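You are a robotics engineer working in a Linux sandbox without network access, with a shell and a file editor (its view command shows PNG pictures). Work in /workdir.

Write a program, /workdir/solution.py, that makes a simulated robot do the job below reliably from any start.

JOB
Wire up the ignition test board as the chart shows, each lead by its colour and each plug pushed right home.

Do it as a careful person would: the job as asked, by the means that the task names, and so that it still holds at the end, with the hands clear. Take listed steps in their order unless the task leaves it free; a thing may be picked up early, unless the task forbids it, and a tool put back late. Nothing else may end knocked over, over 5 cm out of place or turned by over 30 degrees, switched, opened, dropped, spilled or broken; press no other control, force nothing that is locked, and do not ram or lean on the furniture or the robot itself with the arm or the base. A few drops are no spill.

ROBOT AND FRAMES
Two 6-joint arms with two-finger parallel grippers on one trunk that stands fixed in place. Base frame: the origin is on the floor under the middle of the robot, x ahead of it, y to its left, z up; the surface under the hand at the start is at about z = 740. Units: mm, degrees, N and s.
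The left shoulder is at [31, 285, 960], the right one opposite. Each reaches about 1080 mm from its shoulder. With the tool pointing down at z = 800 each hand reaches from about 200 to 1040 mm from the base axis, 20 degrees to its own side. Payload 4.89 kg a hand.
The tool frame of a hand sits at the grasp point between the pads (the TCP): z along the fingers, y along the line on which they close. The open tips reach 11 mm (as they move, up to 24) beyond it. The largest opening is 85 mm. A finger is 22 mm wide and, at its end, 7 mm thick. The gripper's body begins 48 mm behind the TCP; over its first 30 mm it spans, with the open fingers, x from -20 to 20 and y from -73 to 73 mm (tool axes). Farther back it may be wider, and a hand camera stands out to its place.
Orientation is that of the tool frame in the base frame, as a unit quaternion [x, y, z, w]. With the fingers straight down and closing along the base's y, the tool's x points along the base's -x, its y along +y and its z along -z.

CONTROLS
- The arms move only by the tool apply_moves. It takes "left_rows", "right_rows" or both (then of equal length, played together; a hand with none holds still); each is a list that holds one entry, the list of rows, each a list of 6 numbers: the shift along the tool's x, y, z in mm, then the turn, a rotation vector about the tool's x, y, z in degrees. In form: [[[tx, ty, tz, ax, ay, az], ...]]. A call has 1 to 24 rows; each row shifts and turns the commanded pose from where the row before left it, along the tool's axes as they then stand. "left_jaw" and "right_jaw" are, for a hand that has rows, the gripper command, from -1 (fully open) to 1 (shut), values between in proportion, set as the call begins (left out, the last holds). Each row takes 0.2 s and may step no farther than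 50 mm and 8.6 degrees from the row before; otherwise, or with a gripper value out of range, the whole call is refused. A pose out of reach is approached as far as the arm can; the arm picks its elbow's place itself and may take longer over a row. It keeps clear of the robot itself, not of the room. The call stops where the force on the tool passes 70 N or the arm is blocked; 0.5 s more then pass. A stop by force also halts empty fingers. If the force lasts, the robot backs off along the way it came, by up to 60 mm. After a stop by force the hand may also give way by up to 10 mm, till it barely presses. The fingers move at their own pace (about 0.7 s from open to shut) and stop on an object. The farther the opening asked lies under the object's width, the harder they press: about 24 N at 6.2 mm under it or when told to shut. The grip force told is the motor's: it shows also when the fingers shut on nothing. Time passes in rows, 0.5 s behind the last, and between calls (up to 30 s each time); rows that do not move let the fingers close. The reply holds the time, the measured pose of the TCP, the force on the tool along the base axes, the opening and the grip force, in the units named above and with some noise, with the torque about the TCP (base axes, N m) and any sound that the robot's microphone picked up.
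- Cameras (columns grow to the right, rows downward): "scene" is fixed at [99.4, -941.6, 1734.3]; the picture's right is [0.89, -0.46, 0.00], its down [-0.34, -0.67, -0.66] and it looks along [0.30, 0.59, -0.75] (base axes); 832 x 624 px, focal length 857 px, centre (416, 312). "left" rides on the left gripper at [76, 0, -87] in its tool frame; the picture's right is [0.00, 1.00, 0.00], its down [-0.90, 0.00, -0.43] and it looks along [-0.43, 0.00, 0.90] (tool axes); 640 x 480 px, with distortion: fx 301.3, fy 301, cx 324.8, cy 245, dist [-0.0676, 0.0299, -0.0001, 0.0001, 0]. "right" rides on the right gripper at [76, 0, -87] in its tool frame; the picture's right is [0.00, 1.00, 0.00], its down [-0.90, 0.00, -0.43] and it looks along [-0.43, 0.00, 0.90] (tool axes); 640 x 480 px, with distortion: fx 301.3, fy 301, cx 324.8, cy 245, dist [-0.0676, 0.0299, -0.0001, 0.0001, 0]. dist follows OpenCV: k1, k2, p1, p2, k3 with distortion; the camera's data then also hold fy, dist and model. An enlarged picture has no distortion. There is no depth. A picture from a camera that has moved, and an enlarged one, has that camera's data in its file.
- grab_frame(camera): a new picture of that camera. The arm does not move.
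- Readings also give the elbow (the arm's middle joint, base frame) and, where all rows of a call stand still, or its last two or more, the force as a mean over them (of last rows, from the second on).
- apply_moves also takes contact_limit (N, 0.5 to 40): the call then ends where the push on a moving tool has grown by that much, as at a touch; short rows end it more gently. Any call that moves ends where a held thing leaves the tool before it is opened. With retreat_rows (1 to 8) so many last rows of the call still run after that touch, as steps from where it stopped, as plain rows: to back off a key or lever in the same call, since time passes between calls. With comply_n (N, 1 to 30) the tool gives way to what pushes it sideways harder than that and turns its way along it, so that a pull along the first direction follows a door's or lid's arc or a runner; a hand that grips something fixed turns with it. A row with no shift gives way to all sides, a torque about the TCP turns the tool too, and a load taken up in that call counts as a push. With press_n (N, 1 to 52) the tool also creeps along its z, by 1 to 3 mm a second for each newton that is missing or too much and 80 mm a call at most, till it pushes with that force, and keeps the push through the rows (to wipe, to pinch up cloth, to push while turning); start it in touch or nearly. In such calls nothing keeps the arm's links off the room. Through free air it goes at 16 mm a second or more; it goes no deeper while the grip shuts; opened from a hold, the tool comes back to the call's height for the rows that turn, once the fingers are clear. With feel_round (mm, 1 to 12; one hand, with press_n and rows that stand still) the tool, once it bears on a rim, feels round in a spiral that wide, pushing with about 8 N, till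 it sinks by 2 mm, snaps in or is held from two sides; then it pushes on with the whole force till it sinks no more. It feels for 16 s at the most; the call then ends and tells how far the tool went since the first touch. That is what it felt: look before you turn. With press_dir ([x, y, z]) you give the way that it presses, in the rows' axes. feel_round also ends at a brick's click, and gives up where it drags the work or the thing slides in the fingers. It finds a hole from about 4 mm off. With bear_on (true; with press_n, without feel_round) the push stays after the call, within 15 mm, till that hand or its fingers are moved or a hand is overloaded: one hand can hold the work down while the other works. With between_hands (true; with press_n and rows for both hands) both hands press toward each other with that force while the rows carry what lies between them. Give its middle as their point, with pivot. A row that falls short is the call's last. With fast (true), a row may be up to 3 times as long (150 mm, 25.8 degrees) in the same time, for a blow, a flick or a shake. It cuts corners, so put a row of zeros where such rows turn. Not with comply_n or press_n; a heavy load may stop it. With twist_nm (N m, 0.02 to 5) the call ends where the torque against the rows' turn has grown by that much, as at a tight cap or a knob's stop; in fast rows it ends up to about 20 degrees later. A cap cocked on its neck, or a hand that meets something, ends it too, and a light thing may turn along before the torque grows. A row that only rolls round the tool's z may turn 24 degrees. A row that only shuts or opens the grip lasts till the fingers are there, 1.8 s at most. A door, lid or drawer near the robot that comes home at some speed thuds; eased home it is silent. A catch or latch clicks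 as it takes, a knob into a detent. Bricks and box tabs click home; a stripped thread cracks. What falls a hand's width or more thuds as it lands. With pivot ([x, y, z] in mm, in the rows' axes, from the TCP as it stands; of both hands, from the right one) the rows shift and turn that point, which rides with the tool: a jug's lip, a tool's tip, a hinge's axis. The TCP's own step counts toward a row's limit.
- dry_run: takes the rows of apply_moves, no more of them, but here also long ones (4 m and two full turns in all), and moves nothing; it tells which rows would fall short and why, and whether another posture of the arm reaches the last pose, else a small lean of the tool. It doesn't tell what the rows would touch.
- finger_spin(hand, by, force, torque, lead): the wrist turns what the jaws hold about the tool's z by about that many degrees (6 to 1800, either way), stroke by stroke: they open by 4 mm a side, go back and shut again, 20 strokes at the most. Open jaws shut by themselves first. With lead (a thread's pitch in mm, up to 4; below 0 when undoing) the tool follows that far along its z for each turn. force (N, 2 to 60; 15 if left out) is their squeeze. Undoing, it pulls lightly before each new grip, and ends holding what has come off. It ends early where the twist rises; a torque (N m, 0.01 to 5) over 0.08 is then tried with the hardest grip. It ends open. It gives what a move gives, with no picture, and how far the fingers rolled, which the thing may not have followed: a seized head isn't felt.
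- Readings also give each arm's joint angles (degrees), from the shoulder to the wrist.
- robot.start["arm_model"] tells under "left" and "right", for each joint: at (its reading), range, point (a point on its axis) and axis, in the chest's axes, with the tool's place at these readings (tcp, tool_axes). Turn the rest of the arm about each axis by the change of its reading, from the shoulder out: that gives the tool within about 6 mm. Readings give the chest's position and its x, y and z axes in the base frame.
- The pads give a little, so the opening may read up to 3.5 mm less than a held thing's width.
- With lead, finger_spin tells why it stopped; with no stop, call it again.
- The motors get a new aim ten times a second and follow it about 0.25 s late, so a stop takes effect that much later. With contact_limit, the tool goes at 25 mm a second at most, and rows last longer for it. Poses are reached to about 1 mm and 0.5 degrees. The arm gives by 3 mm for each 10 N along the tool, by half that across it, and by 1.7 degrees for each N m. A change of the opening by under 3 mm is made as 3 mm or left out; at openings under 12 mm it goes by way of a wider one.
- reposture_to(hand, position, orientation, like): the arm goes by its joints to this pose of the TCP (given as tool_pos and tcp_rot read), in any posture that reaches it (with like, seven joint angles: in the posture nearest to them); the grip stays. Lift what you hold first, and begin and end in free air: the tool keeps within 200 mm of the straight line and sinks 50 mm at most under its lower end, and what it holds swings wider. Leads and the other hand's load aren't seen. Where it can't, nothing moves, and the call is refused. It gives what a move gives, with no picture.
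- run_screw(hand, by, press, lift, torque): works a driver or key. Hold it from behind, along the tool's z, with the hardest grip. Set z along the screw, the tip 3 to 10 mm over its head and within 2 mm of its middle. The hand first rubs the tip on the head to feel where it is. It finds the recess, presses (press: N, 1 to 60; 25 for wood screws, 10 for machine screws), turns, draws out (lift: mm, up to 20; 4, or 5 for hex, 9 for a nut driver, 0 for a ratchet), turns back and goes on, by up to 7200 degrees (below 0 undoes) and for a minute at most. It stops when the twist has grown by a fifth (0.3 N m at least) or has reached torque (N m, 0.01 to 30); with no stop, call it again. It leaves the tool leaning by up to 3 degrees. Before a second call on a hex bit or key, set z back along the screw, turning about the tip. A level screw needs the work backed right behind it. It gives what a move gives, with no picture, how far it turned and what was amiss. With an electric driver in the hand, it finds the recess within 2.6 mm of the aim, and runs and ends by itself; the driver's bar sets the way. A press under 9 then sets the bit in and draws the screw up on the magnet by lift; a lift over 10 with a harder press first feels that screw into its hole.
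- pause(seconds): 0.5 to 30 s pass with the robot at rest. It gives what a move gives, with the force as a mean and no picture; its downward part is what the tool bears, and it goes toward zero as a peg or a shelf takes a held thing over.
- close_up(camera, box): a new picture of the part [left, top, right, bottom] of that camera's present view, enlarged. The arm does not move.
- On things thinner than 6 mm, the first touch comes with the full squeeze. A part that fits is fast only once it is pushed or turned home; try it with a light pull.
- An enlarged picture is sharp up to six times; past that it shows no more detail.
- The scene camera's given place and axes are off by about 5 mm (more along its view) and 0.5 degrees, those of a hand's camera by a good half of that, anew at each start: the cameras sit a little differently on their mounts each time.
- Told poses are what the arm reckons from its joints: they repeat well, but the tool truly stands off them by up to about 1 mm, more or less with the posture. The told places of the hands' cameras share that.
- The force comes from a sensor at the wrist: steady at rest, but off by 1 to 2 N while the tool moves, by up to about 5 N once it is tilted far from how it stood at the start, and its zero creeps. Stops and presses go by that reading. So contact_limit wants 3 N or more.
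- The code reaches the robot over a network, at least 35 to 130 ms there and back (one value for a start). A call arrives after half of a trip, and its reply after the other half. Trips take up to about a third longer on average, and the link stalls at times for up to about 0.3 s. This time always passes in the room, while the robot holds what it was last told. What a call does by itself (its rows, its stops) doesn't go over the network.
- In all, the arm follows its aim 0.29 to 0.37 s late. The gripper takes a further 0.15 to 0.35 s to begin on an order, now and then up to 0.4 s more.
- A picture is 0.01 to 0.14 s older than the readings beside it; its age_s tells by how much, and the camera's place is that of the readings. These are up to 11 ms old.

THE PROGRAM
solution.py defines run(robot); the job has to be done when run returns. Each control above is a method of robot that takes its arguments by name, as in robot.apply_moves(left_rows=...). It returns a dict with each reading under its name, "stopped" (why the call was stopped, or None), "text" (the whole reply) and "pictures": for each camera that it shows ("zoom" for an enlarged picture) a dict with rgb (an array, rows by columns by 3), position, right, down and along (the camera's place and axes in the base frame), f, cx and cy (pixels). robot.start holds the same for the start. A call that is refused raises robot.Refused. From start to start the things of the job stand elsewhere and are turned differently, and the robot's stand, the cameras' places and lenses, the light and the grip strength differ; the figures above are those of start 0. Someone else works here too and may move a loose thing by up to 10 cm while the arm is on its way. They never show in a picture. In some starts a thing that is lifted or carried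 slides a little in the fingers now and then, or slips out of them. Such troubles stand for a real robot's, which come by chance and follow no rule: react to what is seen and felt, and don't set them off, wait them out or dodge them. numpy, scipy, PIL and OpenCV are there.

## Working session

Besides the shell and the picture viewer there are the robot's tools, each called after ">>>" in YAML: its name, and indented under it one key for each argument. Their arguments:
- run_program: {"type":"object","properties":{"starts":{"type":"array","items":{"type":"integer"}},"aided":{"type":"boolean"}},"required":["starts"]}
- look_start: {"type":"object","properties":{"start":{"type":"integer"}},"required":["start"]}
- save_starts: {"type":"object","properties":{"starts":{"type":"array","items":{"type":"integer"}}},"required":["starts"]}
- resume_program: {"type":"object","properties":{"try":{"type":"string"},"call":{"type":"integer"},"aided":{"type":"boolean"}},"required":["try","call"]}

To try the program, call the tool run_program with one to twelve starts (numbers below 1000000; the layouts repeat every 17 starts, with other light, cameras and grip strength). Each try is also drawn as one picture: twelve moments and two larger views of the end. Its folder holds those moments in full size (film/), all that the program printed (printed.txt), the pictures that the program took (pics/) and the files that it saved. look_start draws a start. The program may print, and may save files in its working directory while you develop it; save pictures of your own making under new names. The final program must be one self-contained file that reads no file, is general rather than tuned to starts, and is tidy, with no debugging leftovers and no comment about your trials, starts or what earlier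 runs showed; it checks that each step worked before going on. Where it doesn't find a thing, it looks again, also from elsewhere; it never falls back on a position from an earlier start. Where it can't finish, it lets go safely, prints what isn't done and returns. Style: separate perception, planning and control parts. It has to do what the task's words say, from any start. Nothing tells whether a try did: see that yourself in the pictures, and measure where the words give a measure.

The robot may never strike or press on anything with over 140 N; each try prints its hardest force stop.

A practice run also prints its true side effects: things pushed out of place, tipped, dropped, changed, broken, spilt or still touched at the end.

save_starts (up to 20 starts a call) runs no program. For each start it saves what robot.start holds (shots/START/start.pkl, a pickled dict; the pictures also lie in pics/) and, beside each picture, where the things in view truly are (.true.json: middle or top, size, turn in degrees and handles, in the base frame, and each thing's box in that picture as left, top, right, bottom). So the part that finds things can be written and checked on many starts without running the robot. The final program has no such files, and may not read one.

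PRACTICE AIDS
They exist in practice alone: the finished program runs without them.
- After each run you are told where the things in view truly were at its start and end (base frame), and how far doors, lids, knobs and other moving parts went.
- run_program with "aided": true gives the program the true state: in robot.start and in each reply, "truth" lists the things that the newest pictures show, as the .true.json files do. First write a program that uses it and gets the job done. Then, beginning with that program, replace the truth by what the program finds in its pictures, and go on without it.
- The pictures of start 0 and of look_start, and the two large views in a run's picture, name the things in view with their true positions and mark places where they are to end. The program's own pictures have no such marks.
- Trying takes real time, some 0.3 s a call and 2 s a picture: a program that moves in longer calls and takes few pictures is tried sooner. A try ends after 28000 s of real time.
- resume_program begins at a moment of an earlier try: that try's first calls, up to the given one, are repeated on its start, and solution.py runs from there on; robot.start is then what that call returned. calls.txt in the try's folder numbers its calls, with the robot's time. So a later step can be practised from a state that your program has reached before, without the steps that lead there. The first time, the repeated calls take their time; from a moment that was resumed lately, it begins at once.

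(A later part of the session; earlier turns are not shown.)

```bash
cd /workdir; cat src/f_plans.py src/g_control.py
```

```text
# ======================================================================================
# Planning: grasps, and which plug goes next
# ======================================================================================

LEANS = (45, 52, 38)      # how far the hand leans back over the wire as it takes a plug, the best first
PLUGGING_YAWS = (0, 15, -15, 30, -30, 45, -45, 60, -60)   # of the hand to the board, the best first
GRASP_OPENING = 26
HOVER = 60                # the height over a grasp from which the hand takes its first close look
STAND_OFF = 55            # how far the open hand draws back from a plug in its socket
TRAIL = 200               # how far from its plugged end a lead's other plug comes to lie, at most
BLOCKED = 10.0            # the cost of what can't be done


def parking_pose(hand):
    return Pose(np.array([380.0, 520.0 if hand == "left" else -520.0, 1030.0]))


def hands_for(board, place):
    """The two hands, first the one on whose half of the board the place is."""
    return HANDS if board.local(place)[0] < 300 else HANDS[::-1]


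def survey_poses(target):
    """Poses that look down on a place from the corners of a triangle, with stand-ins for each corner."""
    over, beyond = pose_looking_at(target, 320, 0, -10), pose_looking_at(target, 370, 0, -28)
    return [[over.moved([0, 75, 0]), beyond.moved([0, 90, 0])],
            [pose_looking_at(target, 330, 0, 10), beyond],
            [over.moved([0, -75, 0]), beyond.moved([0, -90, 0])]]


def grasp_pose(plug, lean):
    """The pads' low corner goes just past the barrel's axis, so that they bear on its rear half."""
    under = unit(plug.axis[2] * plug.axis - UP)
    slope = np.tan(np.radians(lean))
    corner = plug.point(-6.5 + 2.5 * (slope - 1 / slope)) + (BARREL_R - 1) * under
    return pose_with([-PAD_HALF_WIDTH, 0, PAD_TIP], corner, yaw_of(-plug.axis), plug.tilt - lean)


def free_leans(room, plug):
    for lean in LEANS:
        pose = grasp_pose(plug, lean)
        if room.elbow_room(pose) > -10 and room.gripping_gap(pose, GRASP_OPENING) > 2:
            yield lean


def upright_pose(held, tip_place, yaw):
    """The pose that stands a held plug (given in the tool frame) upright with its tip at a place."""
    return pose_with(held.point(PIN_TIP), tip_place, yaw, float(np.degrees(np.arctan2(held.axis[0], held.axis[2]))))


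def pressing_pose(socket, proud, yaw):
    """The pose in which the pads' low corners rest on the shoulder of a plug that stands in a socket."""
    shoulder = socket + (PIN_TIP + BARREL_END - HOME_DEPTH + proud) * UP
    return pose_with([PAD_HALF_WIDTH - 1, 0, PAD_TIP], shoulder, yaw, 30)


def stood_off(pose):
    return pose.moved(-STAND_OFF * pose.axes[:, 2])


def carry_way(board, pose, held, socket, yaw):
    """From a grasp, low over the bench, to just over the socket; the plug is turned upright on the way."""
    centre = held.out_of_frame(pose.position, pose.axes).centre
    rise = max(30, BENCH_Z + (60 if board.local(centre)[1] < -60 else 115) - centre[2])
    front = socket - 45 * heading(yaw)
    before = upright_pose(held, front + 22 * UP, yaw)
    halfway = np.r_[(centre + front)[:2] / 2, max(centre[2] + rise, SOCKET_Z + 46)]
    midway = pose_with(held.centre, halfway, 0.7 * pose.yaw + 0.3 * yaw, 0.4 * before.pitch)
    return [pose.moved(rise * UP), midway, before, upright_pose(held, socket + 18 * UP, yaw)]


def watch_poses(room, hand, socket, holder_yaw):
    """Poses from which a hand's camera sees a held plug from its own side, past the plugs that are in."""
    side = 1 if hand == "left" else -1
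    for bearing, elevation in ((20, 35), (30, 35), (8, 35), (35, 45), (-15, 30), (0, 50), (-30, 40)):
        pose = pose_looking_at(socket + 12 * UP, 300, holder_yaw - side * (90 + bearing), 78 - elevation)
        sight = socket - np.outer(np.arange(16, 150, 4), pose.axes @ CAMERA_CLEAR_VIEW)
        if room.clearance(np.column_stack([sight, np.full(len(sight), BARREL_R + 1)])).min() > 0:
            yield pose


@dataclass(frozen=True, eq=False)
class Transfer:
    """Taking a plug to a socket."""
    plug: Plug
    socket: str
    cost: float


@dataclass(frozen=True)
class Shift:
    """Pinching a lead, or hooking it with shut fingers, and taking it elsewhere."""
    plug: Plug
    pinch: Pose
    opening: float
    way: list
    then: Transfer | None
    cost: float


class Strategy:
    """Weighs the ways to go on with one lead.  A cost under 1 means that no trouble is expected."""

    def __init__(self, room, colour, ends, clutter):
        self.room, self.board, self.colour, self.ends, self.clutter = room, room.board, colour, ends, clutter
        self.sockets = room.empty_sockets(colour)

    def crowding(self, pose, opening):
        """The gap from the closing fingers to the other leads."""
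        return min(gap_between(placed(finger_balls(width), pose), self.clutter) for width in (opening, opening - 10))

    def grasp_cost(self, plug):
        lean = next(free_leans(self.room, plug), None)
        if lean is None:
            return BLOCKED
        pose = grasp_pose(plug, lean)
        return (1.6 * ramp(self.crowding(pose, GRASP_OPENING), 2.5, 0) + 0.3 * ramp(self.room.elbow_room(pose), 25, 0)
                + 0.8 * min(self.room.times_tried("grasp", plug.centre), 5))

    def trailing_cost(self, first, second, socket):
        """How badly the second plug will lie once the first is in the socket."""
        place = self.board.socket(socket)
        out = (second.centre - place) * [1, 1, 0]
        distance = np.linalg.norm(out)
        rest = np.r_[(place + out * min(1, TRAIL / distance))[:2], BENCH_Z + BARREL_R]
        along, back, _ = self.board.local(rest) - self.board.local(place)
        wire_side = -np.sign(first.axis @ self.board.axes[:, 0])
        past_hand = np.degrees(np.arctan2(wire_side * along, -back))
        cramped = ramp(self.room.elbow_room(grasp_pose(Plug(self.colour, rest, unit(out)), LEANS[0])), 10, -10)
        return (0.5 * cramped + 1.2 * ramp(back, -125, -85) + 0.9 * ramp(past_hand, 25, -5) + 0.9 * ramp(distance, 175, 110)
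                + 0.3 * ramp(gap_between(np.r_[rest, BARREL_R][None], self.clutter), 25, 5) + 0.001 * distance)

    def transfers(self, plugs=None):
        """All ways to plug in one of the loose ends, the best first."""
        plugs = plugs or [end.plug for end in self.ends]
        options = []
        for plug, second in zip(plugs, plugs[::-1]):
            cost = self.grasp_cost(plug)
            options += [Transfer(plug, name, cost + (self.trailing_cost(plug, second, name) if second is not plug else 0))
                        for name in self.sockets]
        return sorted(options, key=lambda option: option.cost)

    def resting_places(self, end):
        """Other places on the bench for this end's plug, each with the transfer that would follow and its cost."""
        partner = next((e.plug for e in self.ends if e is not end), None)
        plugged = [name for name in WIRING[self.colour] if name not in self.sockets]
        anchor = self.board.socket(plugged[0]) if plugged else partner.centre if partner else end.wire[-1]
        here = self.board.local(end.plug.centre)[0]
        for along in np.arange(max(here - 180, -130), min(here + 180, 735), 30):
            for back in np.arange(-110, -231, -24):
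                place = self.board.place(along, back, BENCH_Z + BARREL_R)
                out = (place - anchor) * [1, 1, 0]
                distance, moved = np.linalg.norm(out), np.linalg.norm(place - end.plug.centre)
                if moved < 30 or not (TRAIL - 40 < distance < TRAIL + 5 if plugged else 230 < distance < 390):
                    continue
                plugs = [Plug(self.colour, place, unit(out))]
                if partner:
                    plugs.append(replace(partner, centre=partner.centre + max(distance - 305, 0) * unit(out)))
                crowded = ramp(gap_between(np.r_[place, BARREL_R][None], self.clutter), 35, 10)
                then = self.transfers(plugs)[0]
                yield plugs[0], then, then.cost + 0.6 * crowded + 0.002 * moved + 0.3 * ramp(back, -150, -110)

    def pinches(self, end):
        """Grips on the plug or its wire: the cost, the pose, the opening and the length that hangs from it."""
        def upright(point, tangent):
            return [pose_with([0, 0, PAD_TIP], np.r_[point[:2], max(point[2] - depth, BENCH_Z)], yaw_of(tangent), 0)
                    for depth in (10, 5, 2) if abs(tangent[2]) < 0.85]

        plug, wire = end.plug, end.wire
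        handles = [(cost, upright(plug.point(along), plug.axis), opening, 0.0) for cost, along, opening in
                   ((0.0, 0, 25), (0.1, 0, 19), (0.15, 13, 19), (0.25, PIN_TIP + 2, 13))]
        handles += [(cost, [grasp_pose(plug, 40)], opening, 0.0) for cost, opening in ((0.1, 25), (0.2, 19))]
        handles += [(0.005 * length, upright(wire[i], unit(wire[i + 2] - wire[i - 2])), 16, length)
                    for i in range(2, min(len(wire) - 2, 30), 2) for length in [i * WIRE_STEP - CONE_END]]
        for cost, poses, opening, length in handles:
            for shallow, pose in enumerate(poses):
                if self.room.elbow_room(pose) > -10 and self.room.gripping_gap(pose, opening) > 2:
                    yield (cost + 0.12 * shallow + 1.5 * ramp(self.crowding(pose, opening), 1, -0.5)
                           + 0.7 * self.room.times_tried("pinch", pose.position)), pose, opening, length
                    break

    def shifts_to(self, end, places, within=np.inf):
        """Ways to take an end to each of the places, holding it within so many mm of its plug."""
        pinches = sorted((pinch for pinch in self.pinches(end) if pinch[3] < within), key=lambda pinch: pinch[0])
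        lift = 75 if end.crossings or gap_between(end.balls[:16], self.clutter) < 4 else 30
        for (pinch_cost, pinch, opening, length), (goal, then, cost) in product(pinches[:7], places):
            swing = wrap(yaw_of(goal.axis) - yaw_of(end.plug.axis))
            place = goal.centre + turned(pinch.position - end.plug.centre, swing)
            place[2] = max(place[2], BENCH_Z + PAD_TIP + 2.5 * bool(pinch.pitch)) + 3
            z = pinch.position[2] + lift
            if not self.room.is_on_bench(end.plug.centre):
                z = max(pinch.position[2] + 30, SOCKET_Z + PAD_TIP + 55 + length)
            for yaw in [pinch.yaw] if pinch.pitch else [pinch.yaw, wrap(pinch.yaw + 180)]:
                start, down = replace(pinch, yaw=yaw), Pose(place, yaw + swing, pinch.pitch)
                if self.room.elbow_room(down) > -5 and np.linalg.norm(place - pinch.position) > 25:
                    yield Shift(end.plug, start, opening, [start.at_height(z), down.at_height(z), down], then,
                                cost + pinch_cost + 0.002 * abs(swing) + 0.0005 * abs(yaw))

    def shifts(self):
        """Ways to lay one of the ends where the next transfer is easier, the best first."""
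        options = [shift for end in self.ends
                   for shift in self.shifts_to(end, sorted(self.resting_places(end), key=lambda place: place[2])[:16])]
        return sorted(options, key=lambda option: option.cost)

    def places_beside(self, end, points):
        """Places for a plug that undo its lead's first crossing; the points are those of the lead that it lies on."""
        first = end.crossings[0]
        pivot = end.course[min(first.along + 55, len(end.course) - 1)]
        arm, spokes = (end.plug.centre - pivot) * [1, 1, 0], (points - pivot) * [1, 1, 0]
        lengths = np.linalg.norm(spokes, axis=1)
        beyond = spokes[(lengths > 45) & (lengths < np.linalg.norm(arm) + 25) & (spokes @ arm > 0)]
        past = max([first.side * wrap(yaw_of(spoke) - yaw_of(arm)) for spoke in beyond] + [0])
        for margin, stretch in product((20, 30, 40, 55), (0.95, 0.8)):
            out = turned(arm, first.side * (past + margin))
            place = np.r_[(pivot + stretch * out)[:2], BENCH_Z + BARREL_R]
            along, back, _ = self.board.local(place)
            if -170 < along < 775 and BENCH_FRONT + 45 < back < -70:
                crowded = ramp(gap_between(np.r_[place, BARREL_R][None], self.clutter), 50, 15)
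                yield Plug(self.colour, place, unit(out)), None, crowded + 0.005 * abs(margin - 40) + 0.95 - stretch

    def uncrossings(self, tangle):
        """Ways to lift an end off one of the leads in the tangle (their ends by colour) and lay it beside that."""
        for end in self.ends:
            if end.crossings and end.crossings[0].on_top and tangle.get(end.crossings[0].colour):
                points = np.vstack([under.balls[:, :3] for under in tangle[end.crossings[0].colour]])
                yield from self.shifts_to(end, list(self.places_beside(end, points)), max(end.crossings[0].along - 25, 1))

    def rakes(self):
        """Ways to drag a wire off the board's front edge, where there is no room to pinch it."""
        back = self.board.axes[:, 1]
        for i, end, pitch in product(range(0, 30, 2), self.ends, (25, 45)):
            if i < len(end.wire) and end.wire[i, 2] < BENCH_Z + 10 and self.board.local(end.wire[i])[1] > -90:
                corner = np.r_[(end.wire[i] + 8 * back)[:2], BENCH_Z]
                hook, drawn = (pose_with([PAD_HALF_WIDTH, 0, PAD_TIP], place, self.board.yaw, lean)
                               for place, lean in ((corner, pitch), (corner - 90 * back + UP, 10)))
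                if (self.room.hand_gap(hook, 0) > 1 and self.crowding(hook, 10) > 0
                        and self.room.times_tried("pinch", hook.position) < 2):
                    yield Shift(end.plug, hook, 0, [hook.moved(UP - 10 * back), drawn], None, BLOCKED / 2)


@dataclass(frozen=True)
class Manner:
    """Which hand makes a transfer, how it leans over the plug, and its yaw at the socket."""
    hand: str
    lean: float
    yaw: float


class Reach:
    """Finds the hand that can make a whole transfer or shift while the other one is parked."""

    def __init__(self, router, parked):
        self.router, self.room, self.parked = router, router.room, parked
        self.manner = cache(self.find_manner)

    def arrive(self, hand, pose, opening):
        """The arm's state after it has come down on a pose from its hover, or None."""
        state, obstacle = replace(self.parked[hand], opening=opening), self.router.body(self.parked[other(hand)])
        route = self.router.route(state, pose.moved(HOVER * UP), obstacle)
        return route and self.router.follow(route[1], [pose], obstacle)

    def go_on(self, state, waypoints):
        return state and self.router.follow(state, waypoints, self.router.body(self.parked[other(state.hand)]))

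    def can_be_watched(self, state, socket):
        watcher, holder = self.parked[other(state.hand)], self.router.body(state)
        return any(self.router.route(watcher, pose, holder) for pose in watch_poses(self.room, watcher.hand, socket, state.pose.yaw))

    def find_manner(self, transfer):
        board = self.room.board
        socket = board.socket(transfer.socket)
        for lean in free_leans(self.room, transfer.plug):
            grasp = grasp_pose(transfer.plug, lean)
            held = transfer.plug.into_frame(grasp.position, grasp.axes)
            holding = [replace(state, opening=2 * BARREL_R) for hand in hands_for(board, socket)
                       for state in [self.arrive(hand, grasp.moved(2 * UP), GRASP_OPENING)] if state]
            for yaw in board.yaw + np.array(PLUGGING_YAWS):
                home = upright_pose(held, socket - HOME_DEPTH * UP, yaw)
                for state in holding if self.room.hand_gap(home, 22) > 0 else ():
                    state = self.go_on(state, carry_way(board, grasp, held, socket, yaw))
                    if self.go_on(state, [home, stood_off(home)]) and self.can_be_watched(state, socket):
                        return Manner(state.hand, lean, yaw)
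        return None

    def next_move(self, strategy, may_shift):
        """The best transfer that can be made; or, if that promises trouble, a shift.  Returns it with its manner or hand."""
        transfer = next((option for option in strategy.transfers() if option.cost < BLOCKED and self.manner(option)), None)
        cost = transfer.cost if transfer else BLOCKED
        if cost > 1.1 and (may_shift or not transfer):
            shifts = [shift for shift in strategy.shifts() if shift.cost < cost]
            promising = islice((shift for shift in shifts if self.manner(shift.then)), 40)
            found = self.first_possible(chain(promising, [] if cost < 3 else chain(shifts[:40], strategy.rakes())))
            if found:
                return found
        return transfer, transfer and self.manner(transfer)

    def first_possible(self, shifts):
        """The first of the shifts that a hand can make, with that hand; or None."""
        for shift in shifts:
            for hand in hands_for(self.room.board, shift.pinch.position):
                if self.go_on(self.arrive(hand, shift.pinch.moved(2 * UP), shift.opening), shift.way):
                    return shift, hand
        return None


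# ======================================================================================
# Control: moving and looking
# ======================================================================================

class Link:
    """Passes calls to the robot, and keeps its newest readings and the sounds that it has heard."""

    def __init__(self, robot):
        self.robot, self.readings, self.sounds = robot, dict(robot.start), set()

    def call(self, control, **arguments):
        reply = getattr(self.robot, control)(**arguments)
        self.readings.update({key: value for key, value in reply.items() if key.startswith(HANDS)})
        heard = " ".join(line for line in reply["text"].splitlines() if line.startswith("heard"))
        self.sounds |= {sound for sound in ("snap", "pop") if sound in heard}
        return reply


class Hand:
    """Moves one hand and takes its pictures."""

    def __init__(self, link, name):
        self.name, self.call, self.readings = name, link.call, link.readings
        self.model = ArmModel(link.readings["arm_model"][name], np.array(link.readings["chest position"]))
        self.mount = Mount(np.zeros(3), np.zeros(3), np.ones(3))
        self.pose = Pose(self.position)
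        self.resync()
        self.lens = View(link.readings["pictures"][name], name, self.mount)
        self.lens_place = (self.lens.told_position - self.position) @ self.axes
        self.lens_axes = self.axes.T @ self.lens.told_axes

    def read(self, what):
        return np.array(self.readings[f"{self.name}_{what}"], float)

    position = property(lambda self: self.read("tool_pos"))
    axes = property(lambda self: Rotation.from_quat(self.read("tcp_rot")).as_matrix())
    force = property(lambda self: self.read("ft_force"))
    opening = property(lambda self: round(float(self.read("opening")), 1))
    state = property(lambda self: ArmState(self.name, self.pose, self.read("joint angles")[self.model.moving], self.opening))

    def resync(self):
        """Take the measured pose as the commanded one, as the robot does after a stop."""
        self.commanded = self.position, self.axes
        side, along = self.axes[:, 1], self.axes[:, 2]
        yaw = self.pose.yaw + wrap(yaw_of(side) - 90 - self.pose.yaw)
        self.pose = Pose(self.position, yaw, float(np.degrees(np.arctan2(along @ heading(yaw), -along[2]))))

    def trim(self):
        """At rest in free air, correct what the commanded pose is thought to be, so that errors don't add up."""
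        askew = Rotation.from_matrix(self.commanded[1].T @ self.axes).magnitude() > np.radians(0.6)
        self.commanded = self.position, self.axes if askew else self.commanded[1]

    def move(self, waypoints, step=45.0, turn=8.0, opening=None, rest=1, **options):
        """Go through the waypoints and rest for some rows.  Returns why the robot stopped short, or None."""
        poses = interpolate(self.pose, list(waypoints) + [waypoints[-1]] * rest, step, turn)
        if opening is not None:
            options[f"{self.name}_jaw"] = float(np.clip(1 - 2 * opening / 85, -1, 1))
        while poses:
            rows = []
            while poses and len(rows) < 24:
                position, axes = self.commanded
                shift = (poses[0].position - position) @ axes
                spin = Rotation.from_matrix(axes.T @ poses[0].axes).as_rotvec(degrees=True)
                share = min(1.0, 49 / max(np.linalg.norm(shift), 1), 8.5 / max(np.linalg.norm(spin), 1))
                rows.append([round(float(x), 5) for x in share * np.r_[shift, spin]])
                self.commanded = (position + share * axes @ shift,
                                  axes @ Rotation.from_rotvec(share * spin, degrees=True).as_matrix())
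                if share == 1.0:
                    self.pose = poses.pop(0)
            reply = self.call("apply_moves", **{f"{self.name}_rows": [rows]}, **options)
            trouble = reply["stopped"] or next((remark for remark in reply if "out of reach" in remark), None)
            if trouble:
                self.resync()
                return trouble
        return None

    def settle(self, goal, **options):
        """Go to a pose in free air and take out what the arm falls short of it."""
        stopped = self.move([goal], step=12, turn=5, **options)
        for _ in range(2):
            if stopped or np.linalg.norm(goal.position - self.position) < 0.6:
                break
            self.trim()
            stopped = self.move([goal])
        return stopped

    def grip(self, opening):
        return self.move([self.pose], opening=opening, rest=0)

    def fingers(self, margin):
        balls = finger_balls(self.opening)
        return np.column_stack([balls[:, :3] @ self.axes.T + self.position, balls[:, 3] + margin])

    def look(self):
        view = View(self.call("grab_frame", camera=self.name)["pictures"][self.name], self.name, self.mount)
        view.hide(self.fingers(2))
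        return view

    def camera(self):
        """The camera's model as the hand now stands."""
        self.lens.told_position, self.lens.told_axes = self.position + self.axes @ self.lens_place, self.axes @ self.lens_axes
        self.lens.use_mount(self.mount.shift, self.mount.turn)
        return self.lens

    def sees(self, target):
        lens = self.camera()
        sight = unit(target - lens.position)
        fingers = self.fingers(6)
        past = np.linalg.norm(np.cross(fingers[:, :3] - lens.position, sight), axis=1) > fingers[:, 3]
        return lens.shows(lens.project(target), 25) and past.all()

    def look_closely(self, target, radius):
        """An enlarged picture of what lies within radius of the target."""
        lens = self.camera()
        half = np.clip(radius * lens.pixels_per_mm(target), 40, 220) * np.array([4 / 3, 1])
        middle = np.clip(lens.project(target), half, lens.size - half)
        box = [int(round(x)) for x in np.r_[middle - half, middle + half]]
        return View(self.call("close_up", camera=self.name, box=box)["pictures"]["zoom"], self.name, self.mount)


class Robot:
    """The two hands, and moves that keep them clear of each other."""

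    def __init__(self, robot):
        link = Link(robot)
        self.sounds = link.sounds
        self.hands = {name: Hand(link, name) for name in HANDS}
        self.room = Room(np.array([hand.model.points[0] for hand in self.hands.values()]))
        self.router = Router({name: hand.model for name, hand in self.hands.items()}, self.room)
        self.parked = {name: ArmState(name, parking_pose(name), hand.model.joints_for(parking_pose(name)), GRASP_OPENING)
                       for name, hand in self.hands.items()}

    def partner(self, hand):
        return self.hands[other(hand.name)]

    def nearest_first(self, place):
        return [self.hands[name] for name in hands_for(self.room.board, place)]

    def can_follow(self, hand, waypoints):
        return self.router.follow(hand.state, waypoints, self.router.body(self.partner(hand).state)) is not None

    def go(self, hand, goal, opening=None):
        """Travel to a pose past the other arm as it stands.  Returns whether the hand got there."""
        state = replace(hand.state, opening=max(hand.opening, opening or 0))
        route = self.router.route(state, goal, self.router.body(self.partner(hand).state))
        if route is None or hand.move(route[0], opening=opening):
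            return False
        hand.trim()
        return np.linalg.norm(hand.position - goal.position) < 8

    def park(self, hand):
        """Take a hand out of the way, by a step aside first if need be.  Returns whether it is there."""
        goal = parking_pose(hand.name)
        if np.linalg.norm(hand.position - goal.position) < 8 or self.go(hand, goal):
            return True
        inward = -np.sign(hand.position[1])
        for shift in ([0, 0, 40], [50, 0, 30], [0, 80 * inward, 30], [60, 100 * inward, 60], [-40, 0, 30]):
            aside = [hand.pose.moved(np.array(shift, float))]
            if self.can_follow(hand, aside) and not hand.move(aside, step=20) and self.go(hand, goal):
                return True
        return False

    def clear_for(self, hand):
        """Park the other hand, and this one first if it stands in its way."""
        partner = self.partner(hand)
        return self.park(partner) or (self.park(hand) and self.park(partner))

    def go_alone(self, hand, goal, opening=None):
        """Like go, but the other hand makes way if it has to."""
        if self.go(hand, goal, opening):
            return True
        if not self.router.route(self.parked[hand.name], goal, self.router.body(self.parked[other(hand.name)])):
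            return False
        return self.clear_for(hand) and (self.go(hand, goal, opening) or (self.park(hand) and self.go(hand, goal, opening)))
```

```bash
cd /workdir; cat src/h_job.py
```

```text
# ======================================================================================
# Control: handling one plug
# ======================================================================================

def holds_plug(hand):
    return 2 * BARREL_R - 2 < hand.opening < 2 * BARREL_R + 2.5


def rise(hand, opening):
    """Open the fingers and take the hand straight up out of the leads."""
    hand.grip(opening)
    hand.move([hand.pose.moved(HOVER * UP)], step=20)


def sight_plug(hand, plug, reach, swing):
    view = hand.look_closely(plug.centre, 34 + reach)
    view.hide(hand.fingers(0))
    seen = track_plug(view, plug, reach, swing)
    return seen if seen.score > PLUG_SEEN and min(barrel_contrasts([view], seen), default=1) > 0.15 else None


def touch_down(hand, pose, beyond):
    """Lower the hand to a pose and so far beyond, the last of the way slowly.  Returns whether it met something."""
    for _ in range(2):
        touched = hand.move([pose.moved(2 * UP)], step=1.5, rest=0, contact_limit=4)
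        if hand.position[2] < pose.position[2] + 5:
            return bool(hand.move([pose.moved(-beyond * UP)], step=0.6, contact_limit=4))
    return bool(touched)


def pick(room, hand, plug, lean):
    """From the hover, take the plug, following it if it moves.  Returns it in the tool frame, or None."""
    for _ in range(4):
        if plug is None or room.gripping_gap(grasp_pose(plug, lean), GRASP_OPENING) < 0:
            return None
        hand.move([grasp_pose(plug, lean).moved(15 * UP)], step=15, turn=6, opening=GRASP_OPENING)
        plug, before = sight_plug(hand, plug, 12, 30), plug
        if plug is not None and np.linalg.norm(plug.centre - before.centre) < 4 and plug.axis @ before.axis > 0.985:
            break
    else:
        return None

    grasp = grasp_pose(plug, lean)
    on_bench = lowest_point(plug.centre, plug.axis) < BENCH_Z + 4 and plug.tilt < 15
    hand.move([grasp.moved(7 * UP)], step=6, rest=0)
    touched = touch_down(hand, grasp, 3 * on_bench)
    if hand.position[2] > grasp.position[2] + 3.5:
        return None
    plug = sight_plug(hand, plug, 8, 20)
    if plug is None or abs(plug.into_frame(hand.position, hand.axes).centre[1]) > GRASP_OPENING / 2 - BARREL_R + 1:
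        return None
    hand.move([grasp_pose(plug, lean).at_height(hand.position[2] + (0.7 if touched else 0))], step=4, turn=4, rest=0)
    hand.grip(0)
    if not holds_plug(hand):
        return None
    held = plug.into_frame(hand.position, hand.axes)
    return replace(held, centre=held.centre * [1, 0, 1], axis=unit(held.axis * [1, 0, 1]))


class Plugging:
    """Brings a plug that hovers over its socket home, with the other hand's camera watching from the side."""

    def __init__(self, robot, hand, held, socket, yaw):
        self.robot, self.hand, self.watcher = robot, hand, robot.partner(hand)
        self.held, self.socket, self.yaw = held, socket, yaw
        self.offsets = {}

    @property
    def plug(self):
        return self.held.out_of_frame(self.hand.position, self.hand.axes)

    @property
    def depth(self):
        return self.socket[2] - self.plug.point(PIN_TIP)[2]

    def pose(self, height):
        return upright_pose(self.held, self.socket + height * UP, self.yaw)

    def fits(self):
        """Whether there is room for the hand as it would have to lean."""
        return self.robot.room.hand_gap(self.pose(-HOME_DEPTH / 2), 2 * BARREL_R) > -1

    def look(self, find_holes=False):
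        """Both cameras' views, each shifted so that the socket's hole is where it belongs."""
        views = [hand.look_closely(self.socket + max(14 - self.depth, 14) * UP * 0.8, 30) for hand in (self.hand, self.watcher)]
        for view in views:
            pixel = find_hole(view, self.socket, 4) if find_holes else None
            if pixel is not None:
                self.offsets[view.hand] = view.offset_to(self.socket, pixel)
            view.position = view.position + self.offsets.get(view.hand, 0)
        fingers = self.hand.fingers(0.5)
        closing = self.hand.axes[:, 1]
        views[1].hide(fingers[((fingers[:, :3] - self.hand.position) @ closing) * ((views[1].position - self.socket) @ closing) > 0])
        return views

    def measure(self, views, reach, swing):
        """Learn how the plug sits in the fingers.  Returns whether it was seen."""
        seen = fit_held_plug(views, self.plug, self.hand.axes[:, 1], reach, swing)
        if seen.score > HELD_SEEN:
            self.held = seen.into_frame(self.hand.position, self.hand.axes)
        return seen.score > HELD_SEEN

    def watch_from(self, pose):
        """Bring the other hand's camera to that pose and find the plug.  Returns whether it was seen."""
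        self.offsets = {}
        return (not self.hand.settle(self.pose(18)) and self.robot.go(self.watcher, pose)
                and holds_plug(self.hand) and self.measure(self.look(find_holes=True), 9, 32))

    def line_up(self):
        """Stand the plug upright just over the hole.  Returns whether that was seen to be so."""
        for tolerance in (0.8, 0.8, 1.0, 1.2):
            if not self.fits():
                return False
            if self.plug.tilt < 84:
                self.hand.move([self.pose(max(-self.depth, 10))], step=10, turn=6, rest=0)
            if self.hand.settle(self.pose(3.5)) or not holds_plug(self.hand) or not self.measure(self.look(), 3, 8):
                return False
            if np.linalg.norm((self.plug.point(PIN_TIP) - self.socket)[:2]) < tolerance and self.plug.tilt > 86:
                return True
        return False

    def feel_for_hole(self):
        """Let the pin slide round on the rim.  Returns whether it sank in."""
        hand = self.hand
        hand.move([hand.pose.at_height(hand.position[2] + 0.5)], step=4)
        ending = hand.move([hand.pose], press_n=12, feel_round=4, press_dir=[float(x) for x in -UP @ hand.axes])
        hand.resync()
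        return "sank" in (ending or "") and self.depth > 3.4

    def stands_in_hole(self):
        """Ease off and look whether the plug is upright with its pin in the socket."""
        self.hand.move([self.hand.pose.at_height(self.hand.position[2])], step=3)
        return (self.measure(self.look(), 9, 32) and self.plug.tilt > 80 and self.depth > 3
                and np.linalg.norm((self.plug.point(PIN_TIP) - self.socket)[:2]) < 3)

    def push(self):
        """Push the plug in, and on after its snap.  Returns False if the pin didn't find the hole."""
        hand = self.hand
        self.robot.sounds.discard("snap")
        top = hand.pose.moved(self.socket - self.plug.point(PIN_TIP))
        hand.move([top.moved(1.5 * UP)], rest=3)
        rest_force = hand.force[2]
        hand.move([top.moved(-6.5 * UP)], step=2, rest=3)
        on_rim = self.depth < 3.4 and hand.force[2] - rest_force > 7
        if not on_rim or self.feel_for_hole():
            top = hand.pose.at_height(top.position[2])
            for command in np.arange(14, 27, 2.5):
                stopped = hand.move([top.moved(-command * UP)], step=2, rest=2)
                pad_corner = hand.position + hand.axes @ [PAD_HALF_WIDTH, 0, PAD_TIP]
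                enough = 21 if "snap" in self.robot.sounds else 30
                if stopped or pad_corner[2] < self.socket[2] + 1 or hand.force[2] - rest_force > enough:
                    break
            if "snap" in self.robot.sounds or self.stands_in_hole():
                return True
        hand.move([top.moved(12 * UP)], step=4)
        return False

    def plug_in(self):
        """Line up and push, watching from another side if that fails.  Returns whether the pin went in."""
        tries = 0
        for pose in watch_poses(self.robot.room, self.watcher.name, self.socket, self.yaw):
            if tries == 3 or not holds_plug(self.hand) or not self.fits():
                break
            if self.watch_from(pose):
                tries += 1
                if self.line_up() and self.push():
                    return True
        return False

    def standing(self):
        """How far the released plug stands proud, or None if it isn't in the socket."""
        views = [hand.look_closely(self.socket + 14 * UP, 30) for hand in (self.hand, self.watcher)]
        for view in views:
            view.position = view.position + self.offsets.get(view.hand, 0)
        return standing_height(views, self.held.colour, self.socket)


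def let_go(hand):
    """Ease off a plug in its socket, open, and draw back along the fingers."""
    hand.move([hand.pose.at_height(hand.position[2] - 0.5)], step=3, rest=0)
    hand.grip(22)
    hand.move([stood_off(hand.pose)], step=14)


def press_down(hand, on_shoulder):
    """Push a plug that stands in its socket home by the barrel's shoulder, the fingers round its cone."""
    over = on_shoulder.moved(4 * UP)
    hand.move([stood_off(over)], step=20, opening=20, rest=0)
    if not hand.settle(over):
        hand.grip(7)
        hand.move([over], rest=3)
        rest_force = hand.force[2]
        for command in np.arange(6, 30, 2.5):
            if hand.move([on_shoulder.moved(-command * UP)], step=2, rest=2) or hand.force[2] - rest_force > 24:
                break
    let_go(hand)


def withdraw(robot, hand):
    """Draw back from the board's leads along the fingers as far as the arm can."""
    for distance in (70, 45, 20):
        way = [hand.pose.moved(-distance * hand.pose.axes[:, 2])]
        if robot.can_follow(hand, way):
            hand.move(way, step=25, rest=0)
            return


def put_back(hand, grasp, way):
    """Carry a plug that is still held back along the way to where it was taken, and let go."""
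    if hand.opening > 2 and not hand.move(way[::-1] + [grasp.moved(12 * UP)], step=20, turn=7, rest=0):
        hand.move([grasp.moved(UP)], step=3, contact_limit=4)
    rise(hand, GRASP_OPENING)


# ======================================================================================
# Control: the whole job
# ======================================================================================

class Job:
    MOST_STEPS = 50
    MOST_SHIFTS = 3   # in a row for one lead, before an awkward grasp is tried anyway
    MOST_UNCROSSINGS = 6
    MOST_IDLE = 8     # steps in a row in which nothing could be tried

    def __init__(self, robot):
        self.robot = Robot(robot)
        self.room = self.robot.room
        self.ends = {colour: [] for colour in WIRING}   # each lead's loose ends as last seen
        self.shifts = Counter()                         # since the lead's last transfer was tried
        self.setbacks = Counter()                       # steps since its last plug went in
        self.steps = self.uncrossings = self.idle = 0

    @property
    def board(self):
        return self.room.board

    def unfinished(self):
        return [colour for colour in WIRING if self.room.empty_sockets(colour)]

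    # ---------------------------------------------------------------- looking round

    def find_board(self):
        """Find the row of sockets, and from it how the hand cameras sit.  Returns whether that worked."""
        views = []
        for x, y in ((480, 220), (560, 160), (420, 320)):
            for hand, side in zip(self.robot.hands.values(), (1, -1)):
                if self.robot.go(hand, Pose(np.array([x, side * y, 1030.0]))):
                    views.append(hand.look())
            self.room.board = match_board(np.concatenate([spot_holes(view) for view in views] or [np.zeros((0, 3))]))
            if self.board is not None:
                break
        else:
            return False
        survey = []
        for hand, along in zip(self.robot.hands.values(), (130, 480)):
            for pose in (pose_looking_at(self.board.place(along, -30, SOCKET_Z), 210, 0, 25),
                         pose_looking_at(self.board.place(along, -20, SOCKET_Z), 280, 70 if along > 300 else -70, 25)):
                if self.robot.go_alone(hand, pose):
                    views.append(hand.look())
            survey += self.look_round(self.board.place(along, -125, BENCH_Z))
        mounts = {name: hand.mount for name, hand in self.robot.hands.items()}
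        for reach in (12, 4):
            self.room.board, counts = calibrate(views + survey, self.board, mounts, reach)
        self.note_leads(survey)
        return min(counts.values()) >= 4

    def look_round(self, place):
        """Up to three views of a place, taken by the nearer hand as far as it can."""
        views = []
        for poses in survey_poses(place):
            for hand, pose in product(self.robot.nearest_first(place), poses):
                if self.robot.go_alone(hand, pose, opening=GRASP_OPENING):
                    views.append(hand.look())
                    break
        return views

    def note_leads(self, views):
        """Remember the loose ends that the views show.  Returns the colours of the leads seen whole."""
        whole = set()
        for colour in self.unfinished():
            ends = find_lead(views, colour, self.room)
            if len(ends) == len(self.room.empty_sockets(colour)):
                whole.add(colour)
            if len(ends) >= len(self.ends[colour]):
                self.ends[colour] = ends
        for colour in whole:
            self.ends[colour] = [replace(end, crossings=find_crossings(views, end, self.others(colour)))
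                                 for end in self.ends[colour]]
        return whole

    def others(self, colour):
        return [end for name in self.unfinished() if name != colour for end in self.ends[name]]

    def search(self, colour):
        """Look for a lead where it is thought to be, then farther afield.  Returns the leads seen whole."""
        points = [self.board.socket(name) for name in WIRING[colour] if name in self.room.plugged]
        points += [end.plug.centre for end in self.ends[colour]]
        along = self.board.local(np.mean(points or [self.board.socket(name) for name in WIRING[colour]], axis=0))[0]
        self.ends[colour], views = [], []
        for aside, back in ((0, -125), (0, -20), (-170, -150), (170, -150)):
            views += self.look_round(self.board.place(along + aside, back, BENCH_Z))
            whole = self.note_leads(views)
            while self.unmask(colour, views):
                self.ends[colour] = []
                whole = self.note_leads(views)
            if colour in whole:
                break
        return whole

    def unmask(self, colour, views):
        """Look closely at the lead's doubtful plugs.  Returns whether one of them newly turned out to be none."""
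        for plug in (end.plug for end in self.ends[colour] if views):
            hand = self.robot.hands[views[-1].hand]
            if (colour == "black" or plug.score < 0.4) and not self.room.is_phantom(colour, plug.centre) and hand.sees(plug.centre):
                if sight_plug(hand, plug, 4, 10) is None:
                    self.room.phantoms.append(plug)
                    return True
        return False

    # ---------------------------------------------------------------- choosing

    def strategy(self, colour):
        clutter = [end.balls for end in self.others(colour)]
        return Strategy(self.room, colour, self.ends[colour], np.vstack(clutter + [np.zeros((0, 4))]))

    def covers(self, colour):
        """The loose leads that lie on this one."""
        return {c.colour for end in self.ends[colour] for c in end.crossings if not c.on_top} & set(self.unfinished())

    def burden(self, colour):
        """Leads that lie on top go first, then those half plugged in, then the easy ones."""
        ends, begun = self.ends[colour], len(self.room.empty_sockets(colour)) == 1
        cost = min(self.strategy(colour).transfers()[0].cost, 2.5) if ends else 0
        return cost + 4 * len(self.covers(colour)) - 3 * begun + 1.5 * max(self.setbacks[colour] - 2, 0)

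    def next_lead(self):
        """The lead to go on with, freshly seen."""
        fresh, searched = set(), set()
        while True:
            colour = min(self.unfinished(), key=self.burden)
            if colour in fresh | searched:
                return colour
            fresh |= self.search(colour)
            searched.add(colour)

    def uncrossing(self, colour, reach):
        """If even this lead lies under another, they are twisted together: a shift that parts them, or None."""
        tangle = {name: self.ends[name] for name in sorted(self.covers(colour) | {colour})}
        if len(tangle) == 1 or self.uncrossings == self.MOST_UNCROSSINGS:
            return None
        options = [shift for name in tangle for shift in self.strategy(name).uncrossings(tangle)]
        found = reach.first_possible(sorted(options, key=lambda option: option.cost)[:60])
        self.uncrossings += bool(found)
        return found

    # ---------------------------------------------------------------- acting

    def step(self):
        """Plug in one more end, or lay a lead better for that."""
        colour = self.next_lead()
        reach = Reach(self.robot.router, self.robot.parked)
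        move, how = (self.uncrossing(colour, reach)
                     or reach.next_move(self.strategy(colour), may_shift=self.shifts[colour] < self.MOST_SHIFTS))
        self.steps += 1
        self.idle = 0 if move else self.idle + 1
        self.setbacks[colour] += 1 if move else 2
        if isinstance(move, Shift):
            self.shifts[colour] += move.then is not None
            self.shift(move, self.robot.hands[how])
            self.room.tried["pinch"].append(move.pinch.position)
        elif move:
            self.shifts[colour] = 0
            if self.transfer(move, how):
                self.setbacks[colour] = 0
            else:
                self.room.tried["grasp"].append(move.plug.centre)

    def come_over(self, hand, pose):
        return self.robot.clear_for(hand) and self.robot.go_alone(hand, pose.moved(HOVER * UP), opening=44)

    def confirm(self, hand, plug):
        """The plug as it is seen from the hover, or None if it isn't there."""
        seen = sight_plug(hand, plug, 18, 40)
        if seen is None:
            self.room.phantoms.append(plug)
        return seen

    def shift(self, shift, hand):
        """Take hold of the lead and lay it elsewhere, without tugging at it."""
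        if not self.come_over(hand, shift.pinch):
            return
        pinch = shift.pinch
        if hand.sees(shift.plug.centre):
            seen = self.confirm(hand, shift.plug)
            if seen is None:
                return
            corrected = pinch.moved((seen.centre - shift.plug.centre) * [1, 1, 0])
            if np.linalg.norm(pinch.position - seen.centre) < 40 and self.room.gripping_gap(corrected, shift.opening) > 0:
                pinch = corrected
        hand.move([pinch.moved(30 * UP)], step=16, rest=2, opening=shift.opening)
        hand.settle(pinch.moved(14 * UP))
        touch_down(hand, pinch, 2)
        if hand.position[2] < pinch.position[2] + 4:
            hand.move([hand.pose.at_height(hand.position[2] + 0.5)], rest=0)
            hand.grip(0)
            hand.move(shift.way, step=12, rest=0, contact_limit=8)
        rise(hand, shift.opening + 6)

    def transfer(self, transfer, manner):
        """Take the plug to its socket.  Returns whether it is in."""
        robot, hand = self.robot, self.robot.hands[manner.hand]
        colour, socket = transfer.plug.colour, self.board.socket(transfer.socket)
        plug = self.come_over(hand, grasp_pose(transfer.plug, manner.lean)) and self.confirm(hand, transfer.plug)
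        if not plug:
            return False
        held = pick(self.room, hand, plug, manner.lean)
        if held is None:
            rise(hand, GRASP_OPENING)
            return False

        grasp = hand.pose
        way = carry_way(self.board, grasp, held, socket, manner.yaw)
        if hand.move(way, step=20, turn=7) or not holds_plug(hand):
            put_back(hand, grasp, way[:1])
            return False
        plugging = Plugging(robot, hand, held, socket, manner.yaw)
        if not plugging.plug_in():
            robot.park(plugging.watcher)
            put_back(hand, grasp, way)
            return False

        let_go(hand)
        proud = plugging.standing()
        if proud is not None and (proud > 0.4 or "snap" not in robot.sounds):
            press_down(hand, pressing_pose(socket, proud, manner.yaw))
            proud = plugging.standing()
        is_in = proud is not None or "snap" in robot.sounds
        if is_in:
            self.room.plugged[transfer.socket] = colour
            self.ends[colour] = [end for end in self.ends[colour] if end.plug is not transfer.plug]
        withdraw(robot, hand)
        robot.clear_for(hand)
        return is_in

    # ---------------------------------------------------------------- checking

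    def examine(self, name):
        """How far the plug in that socket stands proud, or None.  A socket seen to be empty is noted as such."""
        socket = self.board.socket(name)
        for yaw, pitch in ((0, 38), (30, 38), (-30, 38), (0, 15)):
            pose = pose_looking_at(socket + 12 * UP, 260, self.board.yaw + yaw, pitch)
            for hand in self.robot.nearest_first(socket):
                if self.robot.go_alone(hand, pose):
                    view = hand.look_closely(socket + 12 * UP, 30)
                    proud = standing_height([view], self.room.plugged[name], socket)
                    if proud is not None:
                        return proud
                    if find_hole(view, socket, 3) is not None:
                        del self.room.plugged[name]
                        return None
                    break
        return None

    def press_again(self, name, proud):
        socket = self.board.socket(name)
        for yaw, hand in product(PLUGGING_YAWS, self.robot.nearest_first(socket)):
            pose = pressing_pose(socket, proud, self.board.yaw + yaw)
            if self.robot.go_alone(hand, stood_off(pose.moved(4 * UP)), opening=20):
                press_down(hand, pose)
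                withdraw(self.robot, hand)
                return

    def inspect(self):
        """Look at every plugged socket, and press what stands proud.  Returns those not seen to be right."""
        self.robot.sounds.discard("pop")
        faults = []
        for name in sorted(self.room.plugged, key=SOCKETS.get):
            proud = self.examine(name)
            if proud is not None and proud > 1.1:
                self.press_again(name, proud)
                proud = self.examine(name)
            if name in self.room.plugged and (proud is None or proud > 1.6):
                faults.append(name)
        return faults

    def may_go_on(self):
        return bool(self.unfinished()) and self.steps < self.MOST_STEPS and self.idle < self.MOST_IDLE

    def missing(self):
        return [f"no {colour} plug in {name}" for colour in WIRING for name in self.room.empty_sockets(colour)]

    def work(self):
        """Do the job.  Returns what is left undone."""
        if not self.find_board():
            return ["the board wasn't found, so no lead is plugged in"]
        faults = []
        while self.may_go_on():
            self.step()
            if "pop" in self.robot.sounds or not self.may_go_on():
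                faults = self.inspect()
        return self.missing() + [f"the plug in {name} wasn't seen to be home" for name in faults]

    def stand_back(self):
        """Set down what is still held, and take both hands away."""
        for hand in self.robot.hands.values():
            if hand.read("grip_force") > 8:
                hand.move([hand.pose.at_height(BENCH_Z + PAD_TIP + 3)], step=1.5, contact_limit=4)
                rise(hand, GRASP_OPENING)
        for hand in list(self.robot.hands.values()) * 2:
            self.robot.park(hand)


def run(robot):
    job = Job(robot)
    try:
        undone = job.work()
    except robot.Refused as refusal:
        undone = job.missing() + [f"the robot refused a call ({refusal})"]
    job.stand_back()
    print("Not done: " + "; ".join(undone) if undone else "All five leads are plugged in as the chart shows.")
```

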